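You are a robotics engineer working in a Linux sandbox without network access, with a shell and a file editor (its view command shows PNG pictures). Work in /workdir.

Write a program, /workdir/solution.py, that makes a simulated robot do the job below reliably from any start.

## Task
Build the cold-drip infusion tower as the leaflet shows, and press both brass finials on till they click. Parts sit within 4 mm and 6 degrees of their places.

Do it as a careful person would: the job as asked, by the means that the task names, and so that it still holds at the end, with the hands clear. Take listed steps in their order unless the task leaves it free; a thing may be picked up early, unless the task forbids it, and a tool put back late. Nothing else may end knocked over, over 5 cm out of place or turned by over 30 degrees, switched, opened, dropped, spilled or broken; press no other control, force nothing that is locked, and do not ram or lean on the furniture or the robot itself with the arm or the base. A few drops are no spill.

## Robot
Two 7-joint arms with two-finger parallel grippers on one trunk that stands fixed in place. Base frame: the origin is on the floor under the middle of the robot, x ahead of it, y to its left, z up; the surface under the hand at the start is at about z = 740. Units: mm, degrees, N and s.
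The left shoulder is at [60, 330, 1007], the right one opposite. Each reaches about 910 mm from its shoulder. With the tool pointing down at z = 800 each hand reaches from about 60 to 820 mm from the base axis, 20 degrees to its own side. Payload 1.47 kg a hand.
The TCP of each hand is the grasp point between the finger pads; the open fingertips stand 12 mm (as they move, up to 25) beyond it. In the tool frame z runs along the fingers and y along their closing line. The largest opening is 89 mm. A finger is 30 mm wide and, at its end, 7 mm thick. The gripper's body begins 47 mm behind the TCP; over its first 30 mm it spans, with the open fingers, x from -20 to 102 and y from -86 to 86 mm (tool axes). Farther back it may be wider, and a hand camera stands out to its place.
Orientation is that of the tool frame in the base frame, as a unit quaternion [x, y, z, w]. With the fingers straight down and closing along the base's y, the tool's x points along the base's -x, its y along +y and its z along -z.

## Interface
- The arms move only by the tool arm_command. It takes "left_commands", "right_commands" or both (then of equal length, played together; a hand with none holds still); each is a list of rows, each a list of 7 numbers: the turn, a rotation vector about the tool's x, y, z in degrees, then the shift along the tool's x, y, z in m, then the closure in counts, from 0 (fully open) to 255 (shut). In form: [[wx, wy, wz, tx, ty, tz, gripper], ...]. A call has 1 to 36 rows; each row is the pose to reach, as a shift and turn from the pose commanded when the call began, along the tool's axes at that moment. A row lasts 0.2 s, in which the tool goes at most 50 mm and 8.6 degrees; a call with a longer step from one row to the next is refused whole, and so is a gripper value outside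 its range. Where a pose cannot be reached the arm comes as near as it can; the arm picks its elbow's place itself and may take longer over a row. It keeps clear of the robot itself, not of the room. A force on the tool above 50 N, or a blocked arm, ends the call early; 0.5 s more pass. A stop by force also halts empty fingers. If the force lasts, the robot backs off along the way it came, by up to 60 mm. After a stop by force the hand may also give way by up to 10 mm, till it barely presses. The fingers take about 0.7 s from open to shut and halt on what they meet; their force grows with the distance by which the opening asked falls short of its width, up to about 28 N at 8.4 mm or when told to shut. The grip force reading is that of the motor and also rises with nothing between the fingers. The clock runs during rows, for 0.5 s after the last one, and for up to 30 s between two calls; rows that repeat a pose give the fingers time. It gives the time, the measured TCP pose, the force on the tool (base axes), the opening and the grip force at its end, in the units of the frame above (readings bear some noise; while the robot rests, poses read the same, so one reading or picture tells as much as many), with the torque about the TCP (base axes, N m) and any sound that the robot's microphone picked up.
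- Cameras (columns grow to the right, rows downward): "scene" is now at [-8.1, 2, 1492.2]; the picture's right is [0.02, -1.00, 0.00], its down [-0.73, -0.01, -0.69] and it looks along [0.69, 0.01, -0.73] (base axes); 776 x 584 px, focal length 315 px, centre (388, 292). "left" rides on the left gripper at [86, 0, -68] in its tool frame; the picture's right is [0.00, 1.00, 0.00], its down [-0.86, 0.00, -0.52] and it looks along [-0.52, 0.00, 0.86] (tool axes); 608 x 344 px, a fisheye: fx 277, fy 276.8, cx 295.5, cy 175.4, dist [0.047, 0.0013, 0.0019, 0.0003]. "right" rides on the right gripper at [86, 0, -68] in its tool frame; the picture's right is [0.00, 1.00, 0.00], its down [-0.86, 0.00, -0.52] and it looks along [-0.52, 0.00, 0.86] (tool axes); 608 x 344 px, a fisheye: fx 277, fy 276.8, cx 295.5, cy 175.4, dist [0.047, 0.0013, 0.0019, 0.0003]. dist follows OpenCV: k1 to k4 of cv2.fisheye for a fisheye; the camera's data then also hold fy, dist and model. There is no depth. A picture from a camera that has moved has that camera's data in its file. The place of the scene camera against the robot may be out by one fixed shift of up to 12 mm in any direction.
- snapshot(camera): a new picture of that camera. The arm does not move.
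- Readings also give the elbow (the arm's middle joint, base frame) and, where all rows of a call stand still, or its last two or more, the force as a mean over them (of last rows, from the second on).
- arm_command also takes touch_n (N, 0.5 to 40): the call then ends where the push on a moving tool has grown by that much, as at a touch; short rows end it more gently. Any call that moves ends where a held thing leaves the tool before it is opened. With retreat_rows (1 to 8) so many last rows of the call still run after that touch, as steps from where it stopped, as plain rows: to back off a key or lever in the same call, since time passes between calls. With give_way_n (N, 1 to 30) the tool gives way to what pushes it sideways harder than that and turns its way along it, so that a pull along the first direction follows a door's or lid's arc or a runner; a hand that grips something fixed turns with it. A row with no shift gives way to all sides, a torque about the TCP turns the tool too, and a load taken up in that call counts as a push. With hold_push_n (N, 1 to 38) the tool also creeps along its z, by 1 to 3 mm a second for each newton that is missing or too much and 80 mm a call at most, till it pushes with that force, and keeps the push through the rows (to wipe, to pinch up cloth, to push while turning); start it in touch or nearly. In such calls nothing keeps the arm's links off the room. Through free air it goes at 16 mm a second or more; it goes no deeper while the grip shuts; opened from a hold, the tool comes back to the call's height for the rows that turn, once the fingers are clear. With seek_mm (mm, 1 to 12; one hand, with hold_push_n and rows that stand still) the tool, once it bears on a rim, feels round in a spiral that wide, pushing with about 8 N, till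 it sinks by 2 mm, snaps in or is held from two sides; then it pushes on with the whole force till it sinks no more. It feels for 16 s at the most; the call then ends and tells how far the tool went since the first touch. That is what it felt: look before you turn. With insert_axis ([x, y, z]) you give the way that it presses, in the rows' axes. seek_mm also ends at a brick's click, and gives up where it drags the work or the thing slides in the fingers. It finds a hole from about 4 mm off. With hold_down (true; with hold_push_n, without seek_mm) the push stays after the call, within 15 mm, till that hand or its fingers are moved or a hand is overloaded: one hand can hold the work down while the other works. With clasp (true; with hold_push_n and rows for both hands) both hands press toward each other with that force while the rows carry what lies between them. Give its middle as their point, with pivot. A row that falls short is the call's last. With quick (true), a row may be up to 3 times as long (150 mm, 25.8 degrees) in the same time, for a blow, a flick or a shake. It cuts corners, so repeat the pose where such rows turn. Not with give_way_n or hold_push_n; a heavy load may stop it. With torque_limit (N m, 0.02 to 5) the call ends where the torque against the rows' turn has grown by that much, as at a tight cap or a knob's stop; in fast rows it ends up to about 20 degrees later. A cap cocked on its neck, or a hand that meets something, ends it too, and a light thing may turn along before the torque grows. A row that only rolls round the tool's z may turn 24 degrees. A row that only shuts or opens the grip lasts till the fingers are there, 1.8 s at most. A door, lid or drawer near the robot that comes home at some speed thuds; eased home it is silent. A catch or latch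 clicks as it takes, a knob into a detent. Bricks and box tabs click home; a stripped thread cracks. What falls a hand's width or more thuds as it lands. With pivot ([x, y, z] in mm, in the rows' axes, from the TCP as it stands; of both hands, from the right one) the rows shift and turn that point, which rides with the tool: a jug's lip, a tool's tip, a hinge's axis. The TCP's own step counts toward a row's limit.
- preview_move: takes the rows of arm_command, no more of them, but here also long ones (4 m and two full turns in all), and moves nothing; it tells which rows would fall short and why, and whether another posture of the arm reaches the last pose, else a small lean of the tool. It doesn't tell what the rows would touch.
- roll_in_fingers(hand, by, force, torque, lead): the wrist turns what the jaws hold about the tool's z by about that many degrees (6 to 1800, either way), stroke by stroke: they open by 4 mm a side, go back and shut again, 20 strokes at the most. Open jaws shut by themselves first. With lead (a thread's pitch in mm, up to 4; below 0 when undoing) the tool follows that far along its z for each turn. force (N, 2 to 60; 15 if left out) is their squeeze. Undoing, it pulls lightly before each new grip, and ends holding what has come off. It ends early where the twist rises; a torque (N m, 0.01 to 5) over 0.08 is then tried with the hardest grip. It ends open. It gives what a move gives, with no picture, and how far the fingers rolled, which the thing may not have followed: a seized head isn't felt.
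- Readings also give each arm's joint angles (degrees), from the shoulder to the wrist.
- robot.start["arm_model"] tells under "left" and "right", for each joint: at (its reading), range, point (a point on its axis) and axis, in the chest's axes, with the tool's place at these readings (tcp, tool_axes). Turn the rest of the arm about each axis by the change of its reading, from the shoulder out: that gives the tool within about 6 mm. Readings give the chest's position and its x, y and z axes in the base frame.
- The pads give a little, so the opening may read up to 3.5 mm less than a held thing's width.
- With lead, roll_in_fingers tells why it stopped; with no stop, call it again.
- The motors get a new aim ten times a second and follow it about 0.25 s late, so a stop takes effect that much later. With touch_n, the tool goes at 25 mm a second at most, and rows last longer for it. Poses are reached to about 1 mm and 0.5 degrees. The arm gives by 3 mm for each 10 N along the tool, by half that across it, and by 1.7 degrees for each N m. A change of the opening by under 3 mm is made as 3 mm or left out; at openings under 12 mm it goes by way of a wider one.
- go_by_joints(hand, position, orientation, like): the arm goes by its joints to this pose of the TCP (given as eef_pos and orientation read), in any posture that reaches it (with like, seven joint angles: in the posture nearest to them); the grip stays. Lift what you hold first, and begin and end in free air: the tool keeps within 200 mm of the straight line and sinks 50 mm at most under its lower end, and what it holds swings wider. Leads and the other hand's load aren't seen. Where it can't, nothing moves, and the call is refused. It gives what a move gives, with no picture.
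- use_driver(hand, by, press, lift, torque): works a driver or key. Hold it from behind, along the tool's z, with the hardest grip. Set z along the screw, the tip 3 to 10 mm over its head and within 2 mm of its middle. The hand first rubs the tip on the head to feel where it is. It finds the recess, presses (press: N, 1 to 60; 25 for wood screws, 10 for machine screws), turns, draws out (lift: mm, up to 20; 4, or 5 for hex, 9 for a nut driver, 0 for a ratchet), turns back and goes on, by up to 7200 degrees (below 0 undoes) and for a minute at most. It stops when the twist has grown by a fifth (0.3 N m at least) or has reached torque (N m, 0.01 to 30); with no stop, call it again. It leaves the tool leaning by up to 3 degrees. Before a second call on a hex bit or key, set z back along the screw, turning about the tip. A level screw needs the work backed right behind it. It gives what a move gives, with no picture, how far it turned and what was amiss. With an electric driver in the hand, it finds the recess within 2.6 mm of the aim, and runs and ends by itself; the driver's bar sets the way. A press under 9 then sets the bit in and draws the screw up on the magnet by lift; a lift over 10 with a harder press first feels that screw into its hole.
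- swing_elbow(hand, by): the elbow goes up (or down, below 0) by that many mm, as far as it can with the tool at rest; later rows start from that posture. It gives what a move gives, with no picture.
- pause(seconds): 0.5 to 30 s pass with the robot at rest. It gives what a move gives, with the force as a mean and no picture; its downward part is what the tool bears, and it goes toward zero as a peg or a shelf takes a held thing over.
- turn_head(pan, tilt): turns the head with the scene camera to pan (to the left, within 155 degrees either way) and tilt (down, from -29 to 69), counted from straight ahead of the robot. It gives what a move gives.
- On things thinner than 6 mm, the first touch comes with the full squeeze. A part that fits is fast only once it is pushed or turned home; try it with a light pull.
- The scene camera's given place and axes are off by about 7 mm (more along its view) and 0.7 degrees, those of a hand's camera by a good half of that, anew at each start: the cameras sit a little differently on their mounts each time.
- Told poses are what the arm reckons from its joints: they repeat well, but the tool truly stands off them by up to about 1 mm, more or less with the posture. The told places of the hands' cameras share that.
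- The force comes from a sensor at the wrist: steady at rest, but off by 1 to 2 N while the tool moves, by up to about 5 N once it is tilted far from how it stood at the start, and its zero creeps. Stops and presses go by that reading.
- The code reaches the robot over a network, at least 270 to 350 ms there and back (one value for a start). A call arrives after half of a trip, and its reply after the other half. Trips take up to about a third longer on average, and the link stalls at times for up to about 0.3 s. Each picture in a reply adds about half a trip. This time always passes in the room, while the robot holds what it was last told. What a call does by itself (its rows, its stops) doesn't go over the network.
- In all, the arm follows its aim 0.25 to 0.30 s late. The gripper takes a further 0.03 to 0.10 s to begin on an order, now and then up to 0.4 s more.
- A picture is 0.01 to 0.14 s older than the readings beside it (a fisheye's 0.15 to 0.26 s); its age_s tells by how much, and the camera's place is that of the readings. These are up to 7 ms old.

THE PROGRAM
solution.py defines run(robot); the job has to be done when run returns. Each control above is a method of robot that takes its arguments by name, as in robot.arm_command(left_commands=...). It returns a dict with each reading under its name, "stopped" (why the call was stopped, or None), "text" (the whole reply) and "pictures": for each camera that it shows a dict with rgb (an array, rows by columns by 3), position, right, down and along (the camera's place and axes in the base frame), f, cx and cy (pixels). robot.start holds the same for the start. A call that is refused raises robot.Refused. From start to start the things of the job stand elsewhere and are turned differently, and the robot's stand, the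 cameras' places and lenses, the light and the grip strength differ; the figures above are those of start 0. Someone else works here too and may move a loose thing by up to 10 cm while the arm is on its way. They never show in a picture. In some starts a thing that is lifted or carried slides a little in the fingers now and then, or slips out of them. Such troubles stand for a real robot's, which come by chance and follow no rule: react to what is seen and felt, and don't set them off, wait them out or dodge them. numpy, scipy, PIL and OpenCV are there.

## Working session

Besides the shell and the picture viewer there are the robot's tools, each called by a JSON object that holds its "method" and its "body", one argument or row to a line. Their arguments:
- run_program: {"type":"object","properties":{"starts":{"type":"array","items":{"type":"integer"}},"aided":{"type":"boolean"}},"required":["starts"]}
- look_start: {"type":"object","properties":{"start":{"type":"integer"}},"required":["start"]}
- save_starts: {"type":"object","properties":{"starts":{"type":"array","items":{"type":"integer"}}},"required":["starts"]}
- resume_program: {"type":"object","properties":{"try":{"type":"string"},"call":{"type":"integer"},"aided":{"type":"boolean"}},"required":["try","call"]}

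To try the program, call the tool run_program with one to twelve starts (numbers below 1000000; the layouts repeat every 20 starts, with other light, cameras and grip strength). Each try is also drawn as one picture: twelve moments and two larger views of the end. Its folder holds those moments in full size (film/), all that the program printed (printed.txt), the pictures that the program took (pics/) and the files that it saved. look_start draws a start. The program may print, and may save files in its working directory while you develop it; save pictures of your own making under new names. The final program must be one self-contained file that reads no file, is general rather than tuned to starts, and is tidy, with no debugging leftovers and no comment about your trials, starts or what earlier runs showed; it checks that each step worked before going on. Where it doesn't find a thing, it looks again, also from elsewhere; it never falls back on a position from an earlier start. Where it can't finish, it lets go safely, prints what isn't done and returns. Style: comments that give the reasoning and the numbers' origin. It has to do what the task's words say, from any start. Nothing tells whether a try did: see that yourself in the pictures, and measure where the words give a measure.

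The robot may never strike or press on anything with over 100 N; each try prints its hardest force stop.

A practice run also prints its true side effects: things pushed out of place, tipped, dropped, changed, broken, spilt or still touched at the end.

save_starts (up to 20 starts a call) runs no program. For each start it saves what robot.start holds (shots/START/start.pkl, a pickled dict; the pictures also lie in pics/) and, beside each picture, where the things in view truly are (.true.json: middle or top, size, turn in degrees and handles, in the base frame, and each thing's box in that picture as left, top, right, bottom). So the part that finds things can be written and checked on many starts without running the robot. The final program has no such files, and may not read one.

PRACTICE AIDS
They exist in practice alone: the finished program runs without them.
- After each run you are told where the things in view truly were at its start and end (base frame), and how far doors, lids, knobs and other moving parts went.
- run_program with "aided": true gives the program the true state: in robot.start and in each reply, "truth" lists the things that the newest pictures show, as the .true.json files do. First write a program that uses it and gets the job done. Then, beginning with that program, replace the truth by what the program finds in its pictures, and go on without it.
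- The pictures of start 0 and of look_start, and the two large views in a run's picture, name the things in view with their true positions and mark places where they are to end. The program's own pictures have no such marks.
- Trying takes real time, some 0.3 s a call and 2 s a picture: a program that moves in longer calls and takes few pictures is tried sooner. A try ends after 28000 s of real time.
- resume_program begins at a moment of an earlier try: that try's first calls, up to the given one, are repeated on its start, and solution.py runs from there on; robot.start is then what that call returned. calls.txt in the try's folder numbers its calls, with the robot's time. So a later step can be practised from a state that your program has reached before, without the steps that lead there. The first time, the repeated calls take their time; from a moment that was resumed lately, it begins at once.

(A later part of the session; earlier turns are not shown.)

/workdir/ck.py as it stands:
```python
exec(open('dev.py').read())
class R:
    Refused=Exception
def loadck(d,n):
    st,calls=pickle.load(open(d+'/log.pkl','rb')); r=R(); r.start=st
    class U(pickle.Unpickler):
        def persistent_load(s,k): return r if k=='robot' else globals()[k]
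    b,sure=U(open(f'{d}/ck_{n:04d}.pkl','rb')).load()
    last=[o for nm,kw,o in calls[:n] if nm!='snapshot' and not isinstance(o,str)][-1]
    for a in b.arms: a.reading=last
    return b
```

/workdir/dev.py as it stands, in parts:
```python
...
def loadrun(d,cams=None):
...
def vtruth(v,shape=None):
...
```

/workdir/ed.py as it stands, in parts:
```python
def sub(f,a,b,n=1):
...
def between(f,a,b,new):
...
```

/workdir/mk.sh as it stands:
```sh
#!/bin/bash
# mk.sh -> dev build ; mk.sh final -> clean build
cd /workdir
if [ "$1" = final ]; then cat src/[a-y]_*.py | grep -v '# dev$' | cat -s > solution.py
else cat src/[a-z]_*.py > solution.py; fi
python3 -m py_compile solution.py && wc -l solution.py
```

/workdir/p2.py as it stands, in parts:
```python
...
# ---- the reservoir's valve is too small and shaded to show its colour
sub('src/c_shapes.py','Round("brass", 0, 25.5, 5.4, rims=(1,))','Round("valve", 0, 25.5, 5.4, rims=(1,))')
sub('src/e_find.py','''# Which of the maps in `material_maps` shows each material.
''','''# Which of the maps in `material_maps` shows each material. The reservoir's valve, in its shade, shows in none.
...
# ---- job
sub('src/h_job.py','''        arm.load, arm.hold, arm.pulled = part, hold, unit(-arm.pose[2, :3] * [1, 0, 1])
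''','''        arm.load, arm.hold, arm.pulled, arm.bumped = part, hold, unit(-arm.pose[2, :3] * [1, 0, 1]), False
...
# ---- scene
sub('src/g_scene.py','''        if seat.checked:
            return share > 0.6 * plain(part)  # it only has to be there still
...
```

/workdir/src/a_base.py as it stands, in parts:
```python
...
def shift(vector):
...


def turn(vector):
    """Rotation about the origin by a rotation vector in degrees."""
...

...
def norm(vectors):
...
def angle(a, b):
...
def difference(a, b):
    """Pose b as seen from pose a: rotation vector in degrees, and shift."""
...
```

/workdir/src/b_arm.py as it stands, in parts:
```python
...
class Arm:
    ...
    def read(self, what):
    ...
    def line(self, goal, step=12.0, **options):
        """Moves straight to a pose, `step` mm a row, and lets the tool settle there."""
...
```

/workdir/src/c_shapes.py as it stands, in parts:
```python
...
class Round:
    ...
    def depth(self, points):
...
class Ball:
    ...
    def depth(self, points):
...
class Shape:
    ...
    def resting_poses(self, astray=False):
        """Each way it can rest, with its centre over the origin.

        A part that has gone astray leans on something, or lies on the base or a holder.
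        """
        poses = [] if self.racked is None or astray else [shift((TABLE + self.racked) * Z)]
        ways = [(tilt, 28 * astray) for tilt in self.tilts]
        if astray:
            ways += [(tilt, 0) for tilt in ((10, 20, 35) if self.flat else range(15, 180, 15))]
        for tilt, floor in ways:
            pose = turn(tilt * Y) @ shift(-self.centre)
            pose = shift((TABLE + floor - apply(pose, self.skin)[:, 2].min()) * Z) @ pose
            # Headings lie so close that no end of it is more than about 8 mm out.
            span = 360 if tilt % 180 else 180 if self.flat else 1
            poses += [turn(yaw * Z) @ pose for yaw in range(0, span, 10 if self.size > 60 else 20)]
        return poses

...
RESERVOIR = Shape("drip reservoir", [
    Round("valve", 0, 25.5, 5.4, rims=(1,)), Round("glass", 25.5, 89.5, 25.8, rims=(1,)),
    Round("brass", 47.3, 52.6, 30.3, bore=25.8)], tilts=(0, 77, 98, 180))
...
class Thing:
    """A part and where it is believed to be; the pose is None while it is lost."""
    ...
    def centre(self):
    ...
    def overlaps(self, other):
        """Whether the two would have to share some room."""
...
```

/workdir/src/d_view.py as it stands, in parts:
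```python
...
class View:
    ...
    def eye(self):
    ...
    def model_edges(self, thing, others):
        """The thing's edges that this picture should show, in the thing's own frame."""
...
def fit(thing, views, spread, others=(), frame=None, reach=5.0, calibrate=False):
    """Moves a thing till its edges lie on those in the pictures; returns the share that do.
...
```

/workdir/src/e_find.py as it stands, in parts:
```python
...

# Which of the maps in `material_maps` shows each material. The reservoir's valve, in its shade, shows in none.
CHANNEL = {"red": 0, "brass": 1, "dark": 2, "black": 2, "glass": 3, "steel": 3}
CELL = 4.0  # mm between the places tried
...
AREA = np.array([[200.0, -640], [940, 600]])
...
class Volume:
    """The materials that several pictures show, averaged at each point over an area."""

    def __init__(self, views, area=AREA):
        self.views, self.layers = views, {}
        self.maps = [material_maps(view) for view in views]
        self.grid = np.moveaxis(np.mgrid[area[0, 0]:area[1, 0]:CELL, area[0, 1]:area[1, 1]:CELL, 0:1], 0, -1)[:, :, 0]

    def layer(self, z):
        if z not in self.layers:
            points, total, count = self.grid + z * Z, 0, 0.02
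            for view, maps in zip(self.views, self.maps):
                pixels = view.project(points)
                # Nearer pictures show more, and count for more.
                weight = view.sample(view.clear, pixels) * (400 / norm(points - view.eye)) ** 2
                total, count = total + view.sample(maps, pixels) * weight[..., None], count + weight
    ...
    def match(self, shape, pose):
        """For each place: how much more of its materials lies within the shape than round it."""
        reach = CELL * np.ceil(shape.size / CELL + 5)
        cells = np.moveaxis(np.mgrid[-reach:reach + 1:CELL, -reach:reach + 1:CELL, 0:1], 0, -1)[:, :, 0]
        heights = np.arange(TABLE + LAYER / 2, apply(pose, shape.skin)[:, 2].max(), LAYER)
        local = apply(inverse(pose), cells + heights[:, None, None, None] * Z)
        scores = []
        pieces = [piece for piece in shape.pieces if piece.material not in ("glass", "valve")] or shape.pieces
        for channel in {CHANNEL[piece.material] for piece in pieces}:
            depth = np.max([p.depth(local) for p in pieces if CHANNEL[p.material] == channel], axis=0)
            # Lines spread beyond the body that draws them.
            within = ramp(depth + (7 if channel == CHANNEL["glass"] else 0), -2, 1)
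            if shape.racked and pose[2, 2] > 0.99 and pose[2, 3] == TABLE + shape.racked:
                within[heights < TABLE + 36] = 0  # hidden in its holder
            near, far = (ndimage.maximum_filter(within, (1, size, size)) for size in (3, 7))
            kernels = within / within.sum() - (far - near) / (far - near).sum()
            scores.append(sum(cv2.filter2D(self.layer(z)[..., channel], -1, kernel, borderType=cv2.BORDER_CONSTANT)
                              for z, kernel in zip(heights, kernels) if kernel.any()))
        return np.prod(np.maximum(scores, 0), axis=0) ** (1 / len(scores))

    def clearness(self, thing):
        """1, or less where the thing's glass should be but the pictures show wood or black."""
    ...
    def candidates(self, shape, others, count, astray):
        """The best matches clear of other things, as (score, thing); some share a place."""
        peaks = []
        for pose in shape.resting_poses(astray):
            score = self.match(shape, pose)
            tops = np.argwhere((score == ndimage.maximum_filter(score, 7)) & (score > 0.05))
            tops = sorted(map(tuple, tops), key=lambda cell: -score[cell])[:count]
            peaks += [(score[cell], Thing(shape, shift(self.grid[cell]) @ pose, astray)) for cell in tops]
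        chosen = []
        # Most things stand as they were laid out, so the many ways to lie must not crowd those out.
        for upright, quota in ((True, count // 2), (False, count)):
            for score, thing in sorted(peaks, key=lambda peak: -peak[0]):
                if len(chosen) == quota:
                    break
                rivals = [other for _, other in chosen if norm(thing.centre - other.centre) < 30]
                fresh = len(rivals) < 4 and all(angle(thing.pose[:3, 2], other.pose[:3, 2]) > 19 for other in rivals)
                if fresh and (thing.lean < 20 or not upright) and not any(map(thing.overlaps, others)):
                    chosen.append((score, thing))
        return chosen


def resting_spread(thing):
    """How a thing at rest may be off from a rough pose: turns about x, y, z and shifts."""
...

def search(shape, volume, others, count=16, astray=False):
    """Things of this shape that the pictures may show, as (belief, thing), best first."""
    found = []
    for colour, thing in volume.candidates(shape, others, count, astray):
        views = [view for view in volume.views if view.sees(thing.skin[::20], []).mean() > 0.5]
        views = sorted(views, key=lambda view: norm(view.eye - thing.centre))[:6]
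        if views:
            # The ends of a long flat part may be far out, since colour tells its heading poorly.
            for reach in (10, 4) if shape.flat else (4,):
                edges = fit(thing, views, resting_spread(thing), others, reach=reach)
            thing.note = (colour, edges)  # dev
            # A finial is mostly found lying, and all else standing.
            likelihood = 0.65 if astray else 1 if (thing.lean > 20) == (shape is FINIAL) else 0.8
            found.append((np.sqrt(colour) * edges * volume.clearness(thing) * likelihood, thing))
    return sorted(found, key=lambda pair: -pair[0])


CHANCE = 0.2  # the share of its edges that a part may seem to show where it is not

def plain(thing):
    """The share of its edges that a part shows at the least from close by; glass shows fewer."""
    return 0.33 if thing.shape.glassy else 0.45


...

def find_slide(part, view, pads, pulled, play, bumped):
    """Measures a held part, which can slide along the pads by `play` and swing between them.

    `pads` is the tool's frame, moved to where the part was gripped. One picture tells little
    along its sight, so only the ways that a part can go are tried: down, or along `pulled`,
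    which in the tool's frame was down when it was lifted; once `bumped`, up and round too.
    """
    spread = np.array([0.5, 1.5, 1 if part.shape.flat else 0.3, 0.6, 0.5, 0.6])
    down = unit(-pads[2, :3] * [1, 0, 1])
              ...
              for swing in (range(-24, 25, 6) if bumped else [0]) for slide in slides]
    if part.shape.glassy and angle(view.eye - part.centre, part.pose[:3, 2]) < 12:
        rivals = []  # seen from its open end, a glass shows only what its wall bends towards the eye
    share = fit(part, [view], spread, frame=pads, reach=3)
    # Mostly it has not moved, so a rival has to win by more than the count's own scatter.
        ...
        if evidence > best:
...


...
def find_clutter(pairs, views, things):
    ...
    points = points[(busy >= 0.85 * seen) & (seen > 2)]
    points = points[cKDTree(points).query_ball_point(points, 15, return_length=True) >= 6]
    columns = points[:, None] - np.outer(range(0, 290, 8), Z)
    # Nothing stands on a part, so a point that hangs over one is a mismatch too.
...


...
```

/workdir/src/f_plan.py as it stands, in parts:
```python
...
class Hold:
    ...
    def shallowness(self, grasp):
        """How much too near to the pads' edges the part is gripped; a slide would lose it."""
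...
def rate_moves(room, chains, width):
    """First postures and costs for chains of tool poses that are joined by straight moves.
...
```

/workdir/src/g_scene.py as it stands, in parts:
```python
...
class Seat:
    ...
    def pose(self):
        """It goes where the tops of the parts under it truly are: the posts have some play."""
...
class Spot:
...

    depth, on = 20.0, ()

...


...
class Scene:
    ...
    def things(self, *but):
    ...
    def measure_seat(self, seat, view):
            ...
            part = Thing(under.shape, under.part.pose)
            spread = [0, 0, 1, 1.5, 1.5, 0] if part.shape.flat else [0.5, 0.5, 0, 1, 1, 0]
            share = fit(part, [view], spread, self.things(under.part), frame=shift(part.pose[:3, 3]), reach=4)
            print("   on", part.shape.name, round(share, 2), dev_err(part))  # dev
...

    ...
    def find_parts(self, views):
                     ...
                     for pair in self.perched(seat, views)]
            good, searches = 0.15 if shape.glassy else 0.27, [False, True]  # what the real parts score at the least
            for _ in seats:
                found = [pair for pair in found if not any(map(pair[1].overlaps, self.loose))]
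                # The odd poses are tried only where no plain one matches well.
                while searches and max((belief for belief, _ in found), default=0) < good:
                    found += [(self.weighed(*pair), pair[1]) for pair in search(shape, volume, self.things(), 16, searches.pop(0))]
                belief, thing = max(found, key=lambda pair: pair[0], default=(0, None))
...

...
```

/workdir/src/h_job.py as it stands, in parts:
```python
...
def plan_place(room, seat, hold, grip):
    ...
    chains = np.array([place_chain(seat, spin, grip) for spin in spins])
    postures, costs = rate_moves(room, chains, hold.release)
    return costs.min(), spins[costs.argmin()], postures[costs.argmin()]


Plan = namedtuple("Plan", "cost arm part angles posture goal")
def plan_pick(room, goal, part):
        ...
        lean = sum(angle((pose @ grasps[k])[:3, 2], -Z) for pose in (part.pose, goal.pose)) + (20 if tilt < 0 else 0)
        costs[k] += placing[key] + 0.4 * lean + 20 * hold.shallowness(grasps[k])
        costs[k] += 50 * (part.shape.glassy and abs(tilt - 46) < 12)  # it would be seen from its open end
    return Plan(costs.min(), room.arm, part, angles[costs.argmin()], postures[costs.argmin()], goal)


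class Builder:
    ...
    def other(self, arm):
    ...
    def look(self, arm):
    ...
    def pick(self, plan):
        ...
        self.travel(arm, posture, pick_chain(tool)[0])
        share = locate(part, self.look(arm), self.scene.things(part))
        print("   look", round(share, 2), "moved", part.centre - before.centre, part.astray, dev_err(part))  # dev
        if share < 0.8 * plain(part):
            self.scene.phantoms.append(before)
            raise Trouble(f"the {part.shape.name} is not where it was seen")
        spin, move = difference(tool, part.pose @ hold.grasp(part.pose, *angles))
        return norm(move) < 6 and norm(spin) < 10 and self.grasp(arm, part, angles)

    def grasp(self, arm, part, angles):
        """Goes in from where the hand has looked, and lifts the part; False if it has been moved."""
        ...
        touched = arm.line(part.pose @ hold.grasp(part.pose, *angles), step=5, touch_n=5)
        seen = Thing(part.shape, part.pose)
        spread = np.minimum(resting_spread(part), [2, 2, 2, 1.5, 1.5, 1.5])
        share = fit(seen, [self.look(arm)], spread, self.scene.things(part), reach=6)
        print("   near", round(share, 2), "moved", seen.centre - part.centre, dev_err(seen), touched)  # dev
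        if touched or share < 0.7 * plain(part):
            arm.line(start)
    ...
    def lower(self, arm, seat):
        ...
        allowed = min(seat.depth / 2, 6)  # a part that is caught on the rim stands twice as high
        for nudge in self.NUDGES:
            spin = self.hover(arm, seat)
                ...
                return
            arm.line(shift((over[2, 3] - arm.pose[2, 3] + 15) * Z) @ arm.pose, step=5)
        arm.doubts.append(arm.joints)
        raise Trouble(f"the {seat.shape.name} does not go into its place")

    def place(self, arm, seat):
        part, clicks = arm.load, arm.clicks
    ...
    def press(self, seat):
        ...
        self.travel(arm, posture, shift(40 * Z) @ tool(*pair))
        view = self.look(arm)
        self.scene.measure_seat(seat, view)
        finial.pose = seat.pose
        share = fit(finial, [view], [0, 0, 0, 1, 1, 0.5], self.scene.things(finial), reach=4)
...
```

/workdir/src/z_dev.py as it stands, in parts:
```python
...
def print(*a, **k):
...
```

```bash
cd /workdir && export OMP_NUM_THREADS=1 OPENBLAS_NUM_THREADS=1 && cp -r src old/src_ctx6 && cat ed.py && cat > p3.py <<'E'
from ed import *
# --- finding
sub('src/c_shapes.py','''            # Headings lie so close that no end of it is more than about 8 mm out.
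            span = 360 if tilt % 180 else 180 if self.flat else 1
            poses += [turn(yaw * Z) @ pose for yaw in range(0, span, 10 if self.size > 60 else 20)]''',
'''            # Headings lie so close that no end of it is more than about 8 mm out, nor a thin collar 3 mm.
            span = 360 if tilt % 180 else 180 if self.flat else 1
            fine = self.size > 60 or self.glassy and not astray
            poses += [turn(yaw * Z) @ pose for yaw in range(0, span, 10 if fine else 20)]''')
sub('src/e_find.py','''    """The materials that several pictures show, averaged at each point over an area."""

    def __init__(self, views, area=AREA):
        self.views, self.layers = views, {}''','''    """The materials that several pictures show, averaged at each point over an area.

    `taken` are points known to lie in other things.
    """

    def __init__(self, views, area=AREA, taken=np.empty((0, 3))):
        self.views, self.taken, self.layers = views, taken, {}''')
sub('src/e_find.py','''                fresh = len(rivals) < 4 and all(angle(thing.pose[:3, 2], other.pose[:3, 2]) > 19 for other in rivals)
                if fresh and (thing.lean < 20 or not upright) and not any(map(thing.overlaps, others)):
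                    chosen.append((score, thing))''','''                fresh = all(angle(thing.pose[:3, 2], other.pose[:3, 2]) > 19 for other in rivals)
                if fresh and len(rivals) < max(4, count // 6) and (thing.lean < 20 or not upright):
                    if not any(map(thing.overlaps, others)) and np.sum(thing.depth(self.taken) > 0) < 10:
                        chosen.append((score, thing))''')
sub('src/e_find.py','''def search(shape, volume, others, count=16, astray=False):''','''# How many matches to try, and whether in odd poses. Each round is for when the ones before have failed.
ROUNDS = [(16, False), (64, False), (24, True)]


def search(shape, volume, others, count, astray):''')
between('src/e_find.py','def plain(thing):','def find_slide(','''def end_on(thing, view):
    """Whether a glass is seen from its open end. It then shows only what its wall bends towards the eye."""
    return thing.shape.glassy and angle(view.eye - thing.centre, thing.pose[:3, 2]) < 12


def plain(thing, view=None):
    """The share of its edges that a part shows at the least from close by; glass shows fewer."""
    return CHANCE if view and end_on(thing, view) else 0.33 if thing.shape.glassy else 0.45


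def locate(part, view, others, clutter):
    """Measures a loose part from close by, and looks round for it if it is not there.

    Returns the share of its edges that were found.
    """
    def measured(thing):
        return fit(thing, [view], resting_spread(thing), others, reach=6), thing

    share, best = measured(Thing(part.shape, part.pose, part.astray))
    # Things get moved by up to 100 mm. Clutter close to the part may be the part itself, wrongly posed.
    volume = Volume([view], part.centre[:2] + [[-150], [150]], clutter[norm(clutter - part.centre) > 60])
    for count, astray in ROUNDS:
        for _, rival in search(part.shape, volume, others, count // 2, astray):
            # Where the part shows plainly, only a better pose at that same place can replace it.
            if share < plain(part) or rival.overlaps(best):
                value = measured(rival)[0] * min(volume.clearness(rival) / 0.8, 1) - 0.08
                if value > max(share, 0.8 * plain(part)):
                    share, best = value, rival
        if share > plain(part) + 0.1:
            break
    share, best = measured(best)
    part.pose, part.astray = best.pose, best.astray
    return share


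''')
sub('src/e_find.py','''    if part.shape.glassy and angle(view.eye - part.centre, part.pose[:3, 2]) < 12:
        rivals = []  # seen from its open end, a glass shows only what its wall bends towards the eye
''','''    if end_on(part, view):
        rivals = []
''')
sub('src/e_find.py','''    points = points[cKDTree(points).query_ball_point(points, 15, return_length=True) >= 6]
''','''    for radius, least in ((15, 6), (40, 20)):
        points = points[cKDTree(points).query_ball_point(points, radius, return_length=True) >= least]
''')
sub('src/g_scene.py','''good, searches = 0.15 if shape.glassy else 0.27, [False, True]  # what the real parts score at the least''',
 '''good, searches = 0.15 if shape.glassy else 0.27, list(ROUNDS)  # what the real parts score at the least''')
sub('src/g_scene.py','''                # The odd poses are tried only where no plain one matches well.
''','')
sub('src/g_scene.py','self.things(), 16, searches.pop(0))]','self.things(), *searches.pop(0))]')
# --- seats
sub('src/g_scene.py','''            spread = [0, 0, 1, 1.5, 1.5, 0] if part.shape.flat else [0.5, 0.5, 0, 1, 1, 0]
''','''            if len(view.model_edges(part, self.things(under.part))[0]) < 70:
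                continue  # so few edges would let it drift
            spread = [0, 0, 0.5, 1.5, 1.5, 0] if part.shape.flat else [0.5, 0.5, 0, 1, 1, 0]
''')
sub('src/g_scene.py','depth, on = 20.0, ()','depth, on, along = 20.0, (), 0.0')
sub('src/h_job.py','''    postures, costs = rate_moves(room, chains, hold.release)
''','''    postures, costs = rate_moves(room, chains, hold.release)
    # A level hand that reaches across the tower has its middle behind the camera.
    costs += 1.5 * np.maximum(chains[:, 0, :3, 2] @ seat.pose[:3, 0] * seat.along - 20, 0)
''')
sub('src/h_job.py','''            arm.line(shift((over[2, 3] - arm.pose[2, 3] + 15) * Z) @ arm.pose, step=5)
        arm.doubts.append(arm.joints)
''','''            arm.line(shift((over[2, 3] - arm.pose[2, 3] + 15) * Z) @ arm.pose, step=5)
            if attempt == 0:
                arm.doubts.append(arm.joints)  # from another side, the pictures err in another way
        arm.doubts.append(arm.joints)
''')
sub('src/h_job.py','for nudge in self.NUDGES:','for attempt, nudge in enumerate(self.NUDGES):')
sub('src/h_job.py','''        share = locate(part, self.look(arm), self.scene.things(part))
''','''        view = self.look(arm)
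        share = locate(part, view, self.scene.things(part), self.scene.clutter)
''')
sub('src/h_job.py','if share < 0.8 * plain(part):\n            self.scene.phantoms','if share < 0.8 * plain(part, view):\n            self.scene.phantoms')
sub('src/h_job.py','''        seen = Thing(part.shape, part.pose)
''','''        seen, view = Thing(part.shape, part.pose), self.look(arm)
''')
sub('src/h_job.py','share = fit(seen, [self.look(arm)], spread,','share = fit(seen, [view], spread,')
sub('src/h_job.py','if touched or share < 0.7 * plain(part):','if touched or share < 0.7 * plain(part, view):')
sub('src/h_job.py','locate(part, self.look(arm), self.scene.things(part))','locate(part, self.look(arm), self.scene.things(part), self.scene.clutter)')
sub('src/h_job.py','''        costs[k] += placing[key] + 0.4 * lean + 20 * hold.shallowness(grasps[k])
''','''        shallow = hold.shallowness(grasps[k])
        costs[k] += placing[key] + 0.4 * lean + 20 * shallow
        costs[k] += 300 * (not part.shape.flat) * max(3.5 - hold.depth + shallow, 0)  # a round thing is squeezed out
''')
E
python3 p3.py && ./mk.sh && cat t39.py
```

```text
def sub(f,a,b,n=1):
    s=open(f).read(); assert s.count(a)>=1,(f,a); open(f,'w').write(s.replace(a,b) if n==0 else s.replace(a,b,n))
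def between(f,a,b,new):
    s=open(f).read(); i=s.index(a); j=s.index(b,i) if b else len(s); open(f,'w').write(s[:i]+new+s[j:])
1901 solution.py
# survey regression on the first survey of runs, with margins
exec(open('dev.py').read())
def dev_err(th):
    c=[t for t in TT if t.shape is th.shape]
    t=min(c,key=lambda t:norm(t.centre-th.centre)); return f'err{(th.centre-t.centre).round(1)} lean {th.lean:.0f}/{t.lean:.0f}'+(' <<<<<<' if norm(th.centre-t.centre)>5 or abs(th.lean-t.lean)>10 else '')
import builtins
for d in sys.argv[1:]:
    n=int(d.split('start')[1]); TT=truth(n); V,cams=loadrun(d); V=V[:14]; sw=[[v for v in V if v.hand==h] for h in SIDE]
    for o in sw: learn_cast(o)
    L=[]; print=lambda *a,**k:L.append(' '.join(map(str,a))); S=Scene(); t0=time.time()
    try: S.update(sw)
    except Trouble as e: L.append(str(e)+'<<<<')
    print=builtins.print
    print(d,round(time.time()-t0),'s',len(S.loose),'wall',S.wall,len(S.clutter),' '.join(l.split(' ',3)[3].split('] ')[0]+']' for l in L if 'reserv' in l or 'flask' in l or 'chamber' in l),'\n'.join(['']+[l for l in L if '<<<<' in l]),flush=True)
    pickle.dump((S.clutter,np.vstack([t.skin[::5] for t in S.things()])),open(f'v/clut{n}.pkl','wb'))
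```

```bash
cd /workdir && export OMP_NUM_THREADS=1 OPENBLAS_NUM_THREADS=1 && python3 - <<'E'
from ed import *
sub('src/g_scene.py','[0]) < 70:','[0]) < (70 if part.shape.flat else 20):')
E
./mk.sh; ls -d runs/*start{35,55,75,15} 2>/dev/null; (python3 -u t39.py runs/024_start9{5,0,1,4,6,7} > o1.txt 2>&1 &  python3 -u t39.py runs/024_start{83,84,87,88,89,99} runs/022_start55 > o2.txt 2>&1; wait); cat o1.txt o2.txt
```

```text
1901 solution.py
runs/011_start35
runs/012_start35
runs/013_start35
runs/022_start55
runs/024_start95 36 s 13 wall 494.0 18916 infusion chamber [0.42, 0.12, 0.1] drip reservoir [0.18, 0.12, 0.1] catch flask [0.25, 0.09, 0.09] 
runs/024_start90 26 s 13 wall 596.0 23670 infusion chamber [0.36, 0.09, 0.09] drip reservoir [0.32, 0.07, 0.06] catch flask [0.22, 0.07, 0.07] 
runs/024_start91 27 s 13 wall 590.0 18335 infusion chamber [0.34, 0.11, 0.11] drip reservoir [0.32, 0.1, 0.1] catch flask [0.28, 0.1, 0.09] 
runs/024_start94 26 s 13 wall 494.0 17791 infusion chamber [0.33, 0.11, 0.1] drip reservoir [0.37, 0.11, 0.1] catch flask [0.26, 0.08, 0.07] 
runs/024_start96 25 s 13 wall 492.0 20252 infusion chamber [0.41, 0.11, 0.1] drip reservoir [0.35, 0.09, 0.08] catch flask [0.24, 0.09, 0.09] 
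runs/024_start97 25 s 13 wall 494.0 15882 infusion chamber [0.32, 0.11, 0.07] drip reservoir [0.38, 0.14, 0.09] catch flask [0.28, 0.11, 0.08] 
runs/024_start83 29 s 13 wall 646.0 19104 infusion chamber [0.36, 0.1, 0.1] drip reservoir [0.25, 0.11, 0.09] catch flask [0.26, 0.12, 0.11] 
runs/024_start84 27 s 13 wall 594.0 19432 infusion chamber [0.34, 0.11, 0.11] drip reservoir [0.24, 0.1, 0.09] catch flask [0.22, 0.08, 0.07] 
runs/024_start87 26 s 13 wall 492.0 16838 infusion chamber [0.25, 0.1, 0.07] drip reservoir [0.22, 0.09, 0.08] catch flask [0.25, 0.08, 0.08] 
runs/024_start88 26 s 13 wall 494.0 18122 infusion chamber [0.34, 0.12, 0.11] drip reservoir [0.38, 0.1, 0.08] catch flask [0.26, 0.11, 0.09] 
runs/024_start89 25 s 13 wall 494.0 19218 infusion chamber [0.37, 0.1, 0.1] drip reservoir [0.24, 0.08, 0.08] catch flask [0.21, 0.09, 0.07] 
runs/024_start99 26 s 13 wall 594.0 22113 infusion chamber [0.38, 0.12, 0.12] drip reservoir [0.37, 0.1, 0.09] catch flask [0.3, 0.1, 0.09] 
runs/022_start55 33 s 13 wall 494.0 19004 infusion chamber [0.41, 0.11, 0.1] drip reservoir [0.16, 0.11, 0.1] catch flask [0.24, 0.08, 0.08] 
```

```bash
cd /workdir && export OMP_NUM_THREADS=1 OPENBLAS_NUM_THREADS=1 && cat > t45.py <<'E'
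exec(open('ck.py').read())
for d,cases in (('runs/024_start95',((252,256),(323,356),(356,359))),('runs/024_start83',((278,282),))):
    for ck,n in cases:
        b=loadck(d,ck); V,_=loadrun(d,b.cameras); v=[v for v in V if v.n==n][0]
        part=[t for t in b.scene.loose if t.shape is RESERVOIR]
        part=part[0] if part else Thing(RESERVOIR,shift([563,-461,740]))
        c=part.centre; t0=time.time()
        s=locate(part,v,b.scene.things(part),b.scene.clutter)
        print(d,n,c.round(),'->',round(s,2),plain(part,v),part.centre.round(1),part.pose[:3,2].round(2),round(time.time()-t0),'s')
E
python3 -u t45.py
```

```text
runs/024_start95 256 [ 561. -461.  785.] -> 0.4 0.33 [ 563.4 -497.   774.9] [-0.08  0.84 -0.53] 8 s
runs/024_start95 356 [ 563. -461.  785.] -> 0.39 0.33 [ 564.  -496.7  775.3] [-0.08  0.85 -0.53] 7 s
runs/024_start95 359 [ 588. -588.  780.] -> 0.22 0.33 [ 586.  -588.9  778.1] [ 0.97 -0.02 -0.25] 7 s
runs/024_start83 282 [855. -89. 785.] -> 0.26 0.2 [856.7 -86.8 784.8] [-0.   -0.02  1.  ] 6 s
```

```bash
cd /workdir && export OMP_NUM_THREADS=1 OPENBLAS_NUM_THREADS=1 && cat > t46.py <<'E'
exec(open('ck.py').read())
d='runs/024_start95'; b=loadck(d,252); V,_=loadrun(d,b.cameras); v=[v for v in V if v.n==256][0]
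part=[t for t in b.scene.loose if t.shape is RESERVOIR][0]; tr=vtruth(V[10],RESERVOIR)[0]
cl=b.scene.clutter; tk=cl[norm(cl-part.centre)>60]
print((tr.depth(cl)>0).sum(),(tr.depth(tk)>0).sum()); print(tk[tr.depth(tk)>0][::3])
for taken in (tk,np.empty((0,3))):
    vol=Volume([v],part.centre[:2]+[[-150],[150]],taken)
    for sc,t in vol.candidates(RESERVOIR,[],32,False):
        if norm(t.centre-tr.centre)<25: print(round(sc,2),t.centre,t.pose[:3,2],round(angle(t.pose[:3,2],tr.pose[:3,2])))
    print()
E
python3 -u t46.py
```

```text
87 41
[[ 540.63 -526.91  769.2 ]
 [ 547.03 -523.33  773.04]
 [ 549.54 -523.34  758.82]
 [ 549.54 -523.34  782.82]
 [ 556.1  -527.04  771.1 ]
 [ 556.33 -520.97  770.6 ]
 [ 556.33 -520.97  794.6 ]
 [ 565.1  -521.03  762.02]
 [ 565.1  -521.03  786.02]
 [ 572.06 -531.55  757.34]
 [ 573.28 -521.08  761.44]
 [ 573.28 -521.08  785.44]
 [ 581.01 -527.3   774.25]
 [ 580.79 -520.34  783.82]]
0.41 [ 563.42 -470.65  769.47] [-0.92  0.33  0.22] 102
0.39 [ 551.42 -466.65  771.78] [ 0.86 -0.5  -0.14] 67
0.38 [ 579.42 -466.65  769.47] [-0.92 -0.33  0.22] 64
0.34 [ 555.42 -466.65  771.78] [ 0.98 -0.17 -0.14] 86
0.28 [ 563.42 -482.65  769.47] [0.17 0.96 0.22] 153
0.22 [ 563.42 -494.65  771.78] [ 0.    0.99 -0.14] 174

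0.41 [ 563.42 -470.65  769.47] [-0.92  0.33  0.22] 102
0.39 [ 551.42 -466.65  771.78] [ 0.86 -0.5  -0.14] 67
0.38 [ 579.42 -466.65  769.47] [-0.92 -0.33  0.22] 64
0.34 [ 555.42 -466.65  771.78] [ 0.98 -0.17 -0.14] 86
0.28 [ 563.42 -482.65  769.47] [0.17 0.96 0.22] 153
```

```bash
cd /workdir && export OMP_NUM_THREADS=1 OPENBLAS_NUM_THREADS=1 && python3 - <<'E'
from ed import *
sub('src/e_find.py','''# Which of the maps in `material_maps` shows each material. The reservoir's valve, in its shade, shows in none.
CHANNEL = {"red": 0, "brass": 1,''','''# Which of the maps in `material_maps` shows each material.
CHANNEL = {"red": 0, "brass": 1, "valve": 1,''')
sub('src/e_find.py','''        pieces = [piece for piece in shape.pieces if piece.material not in ("glass", "valve")] or shape.pieces
''','''        faint = ("glass", "valve") if pose[2, 2] > 0.9 else ("glass",)  # a standing reservoir shades its valve
        pieces = [piece for piece in shape.pieces if piece.material not in faint] or shape.pieces
''')
sub('src/e_find.py','max(4, count // 6)','max(4, count // 3)')
sub('src/e_find.py','clutter[norm(clutter - part.centre) > 60]','clutter[norm(clutter - part.centre) > 90]')
sub('src/h_job.py','''        spin, move = difference(tool, part.pose @ hold.grasp(part.pose, *angles))
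''','''        self.scene.clutter = self.scene.clutter[part.depth(self.scene.clutter) < -6]  # its own edges, if it was wrongly posed
        spin, move = difference(tool, part.pose @ hold.grasp(part.pose, *angles))
''')
E
./mk.sh; (python3 -u t45.py > o1.txt 2>&1 &  python3 -u t39.py runs/024_start{95,83,84} runs/022_start55 runs/013_start35 > o2.txt 2>&1; wait); cat o1.txt o2.txt
```

```text
1903 solution.py
runs/024_start95 256 [ 561. -461.  785.] -> 0.49 0.33 [ 561.4 -489.7  769.1] [ 0.05 -0.91  0.41] 7 s
runs/024_start95 356 [ 563. -461.  785.] -> 0.45 0.33 [ 563.4 -486.7  772.4] [ 0.08 -0.85  0.52] 7 s
runs/024_start95 359 [ 588. -588.  780.] -> 0.71 0.33 [ 561.8 -481.7  769.4] [-0.02 -0.97  0.22] 1 s
runs/024_start83 282 [855. -89. 785.] -> 0.26 0.2 [856.7 -86.8 784.8] [-0.   -0.02  1.  ] 4 s
runs/024_start95 30 s 13 wall 494.0 18916 infusion chamber [0.42, 0.12, 0.1] drip reservoir [0.21, 0.09, 0.08] catch flask [0.25, 0.09, 0.09] 
runs/024_start83 33 s 13 wall 646.0 19104 infusion chamber [0.36, 0.1, 0.1] drip reservoir [0.25, 0.1, 0.08] catch flask [0.26, 0.12, 0.11] 
runs/024_start84 32 s 13 wall 594.0 19432 infusion chamber [0.34, 0.11, 0.11] drip reservoir [0.24, 0.09, 0.07] catch flask [0.22, 0.08, 0.07] 
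runs/022_start55 31 s 13 wall 494.0 19004 infusion chamber [0.41, 0.11, 0.1] drip reservoir [0.19, 0.09, 0.08] catch flask [0.24, 0.09, 0.08] 
runs/013_start35 28 s 13 wall 494.0 15734 infusion chamber [0.4, 0.11, 0.1] drip reservoir [0.19, 0.08, 0.08] catch flask [0.24, 0.09, 0.09] 
```

```bash
cd /workdir && python3 - <<'E'
from ed import *
sub('src/e_find.py','''                value = measured(rival)[0] * min(volume.clearness(rival) / 0.8, 1) - 0.08
''','''                # It must win clearly, and the more so in an odd pose, which is freer to fit.
                value = measured(rival)[0] * min(volume.clearness(rival) / 0.8, 1) - (0.15 if astray else 0.08)
''')
E
./mk.sh
```

```text
1904 solution.py
```

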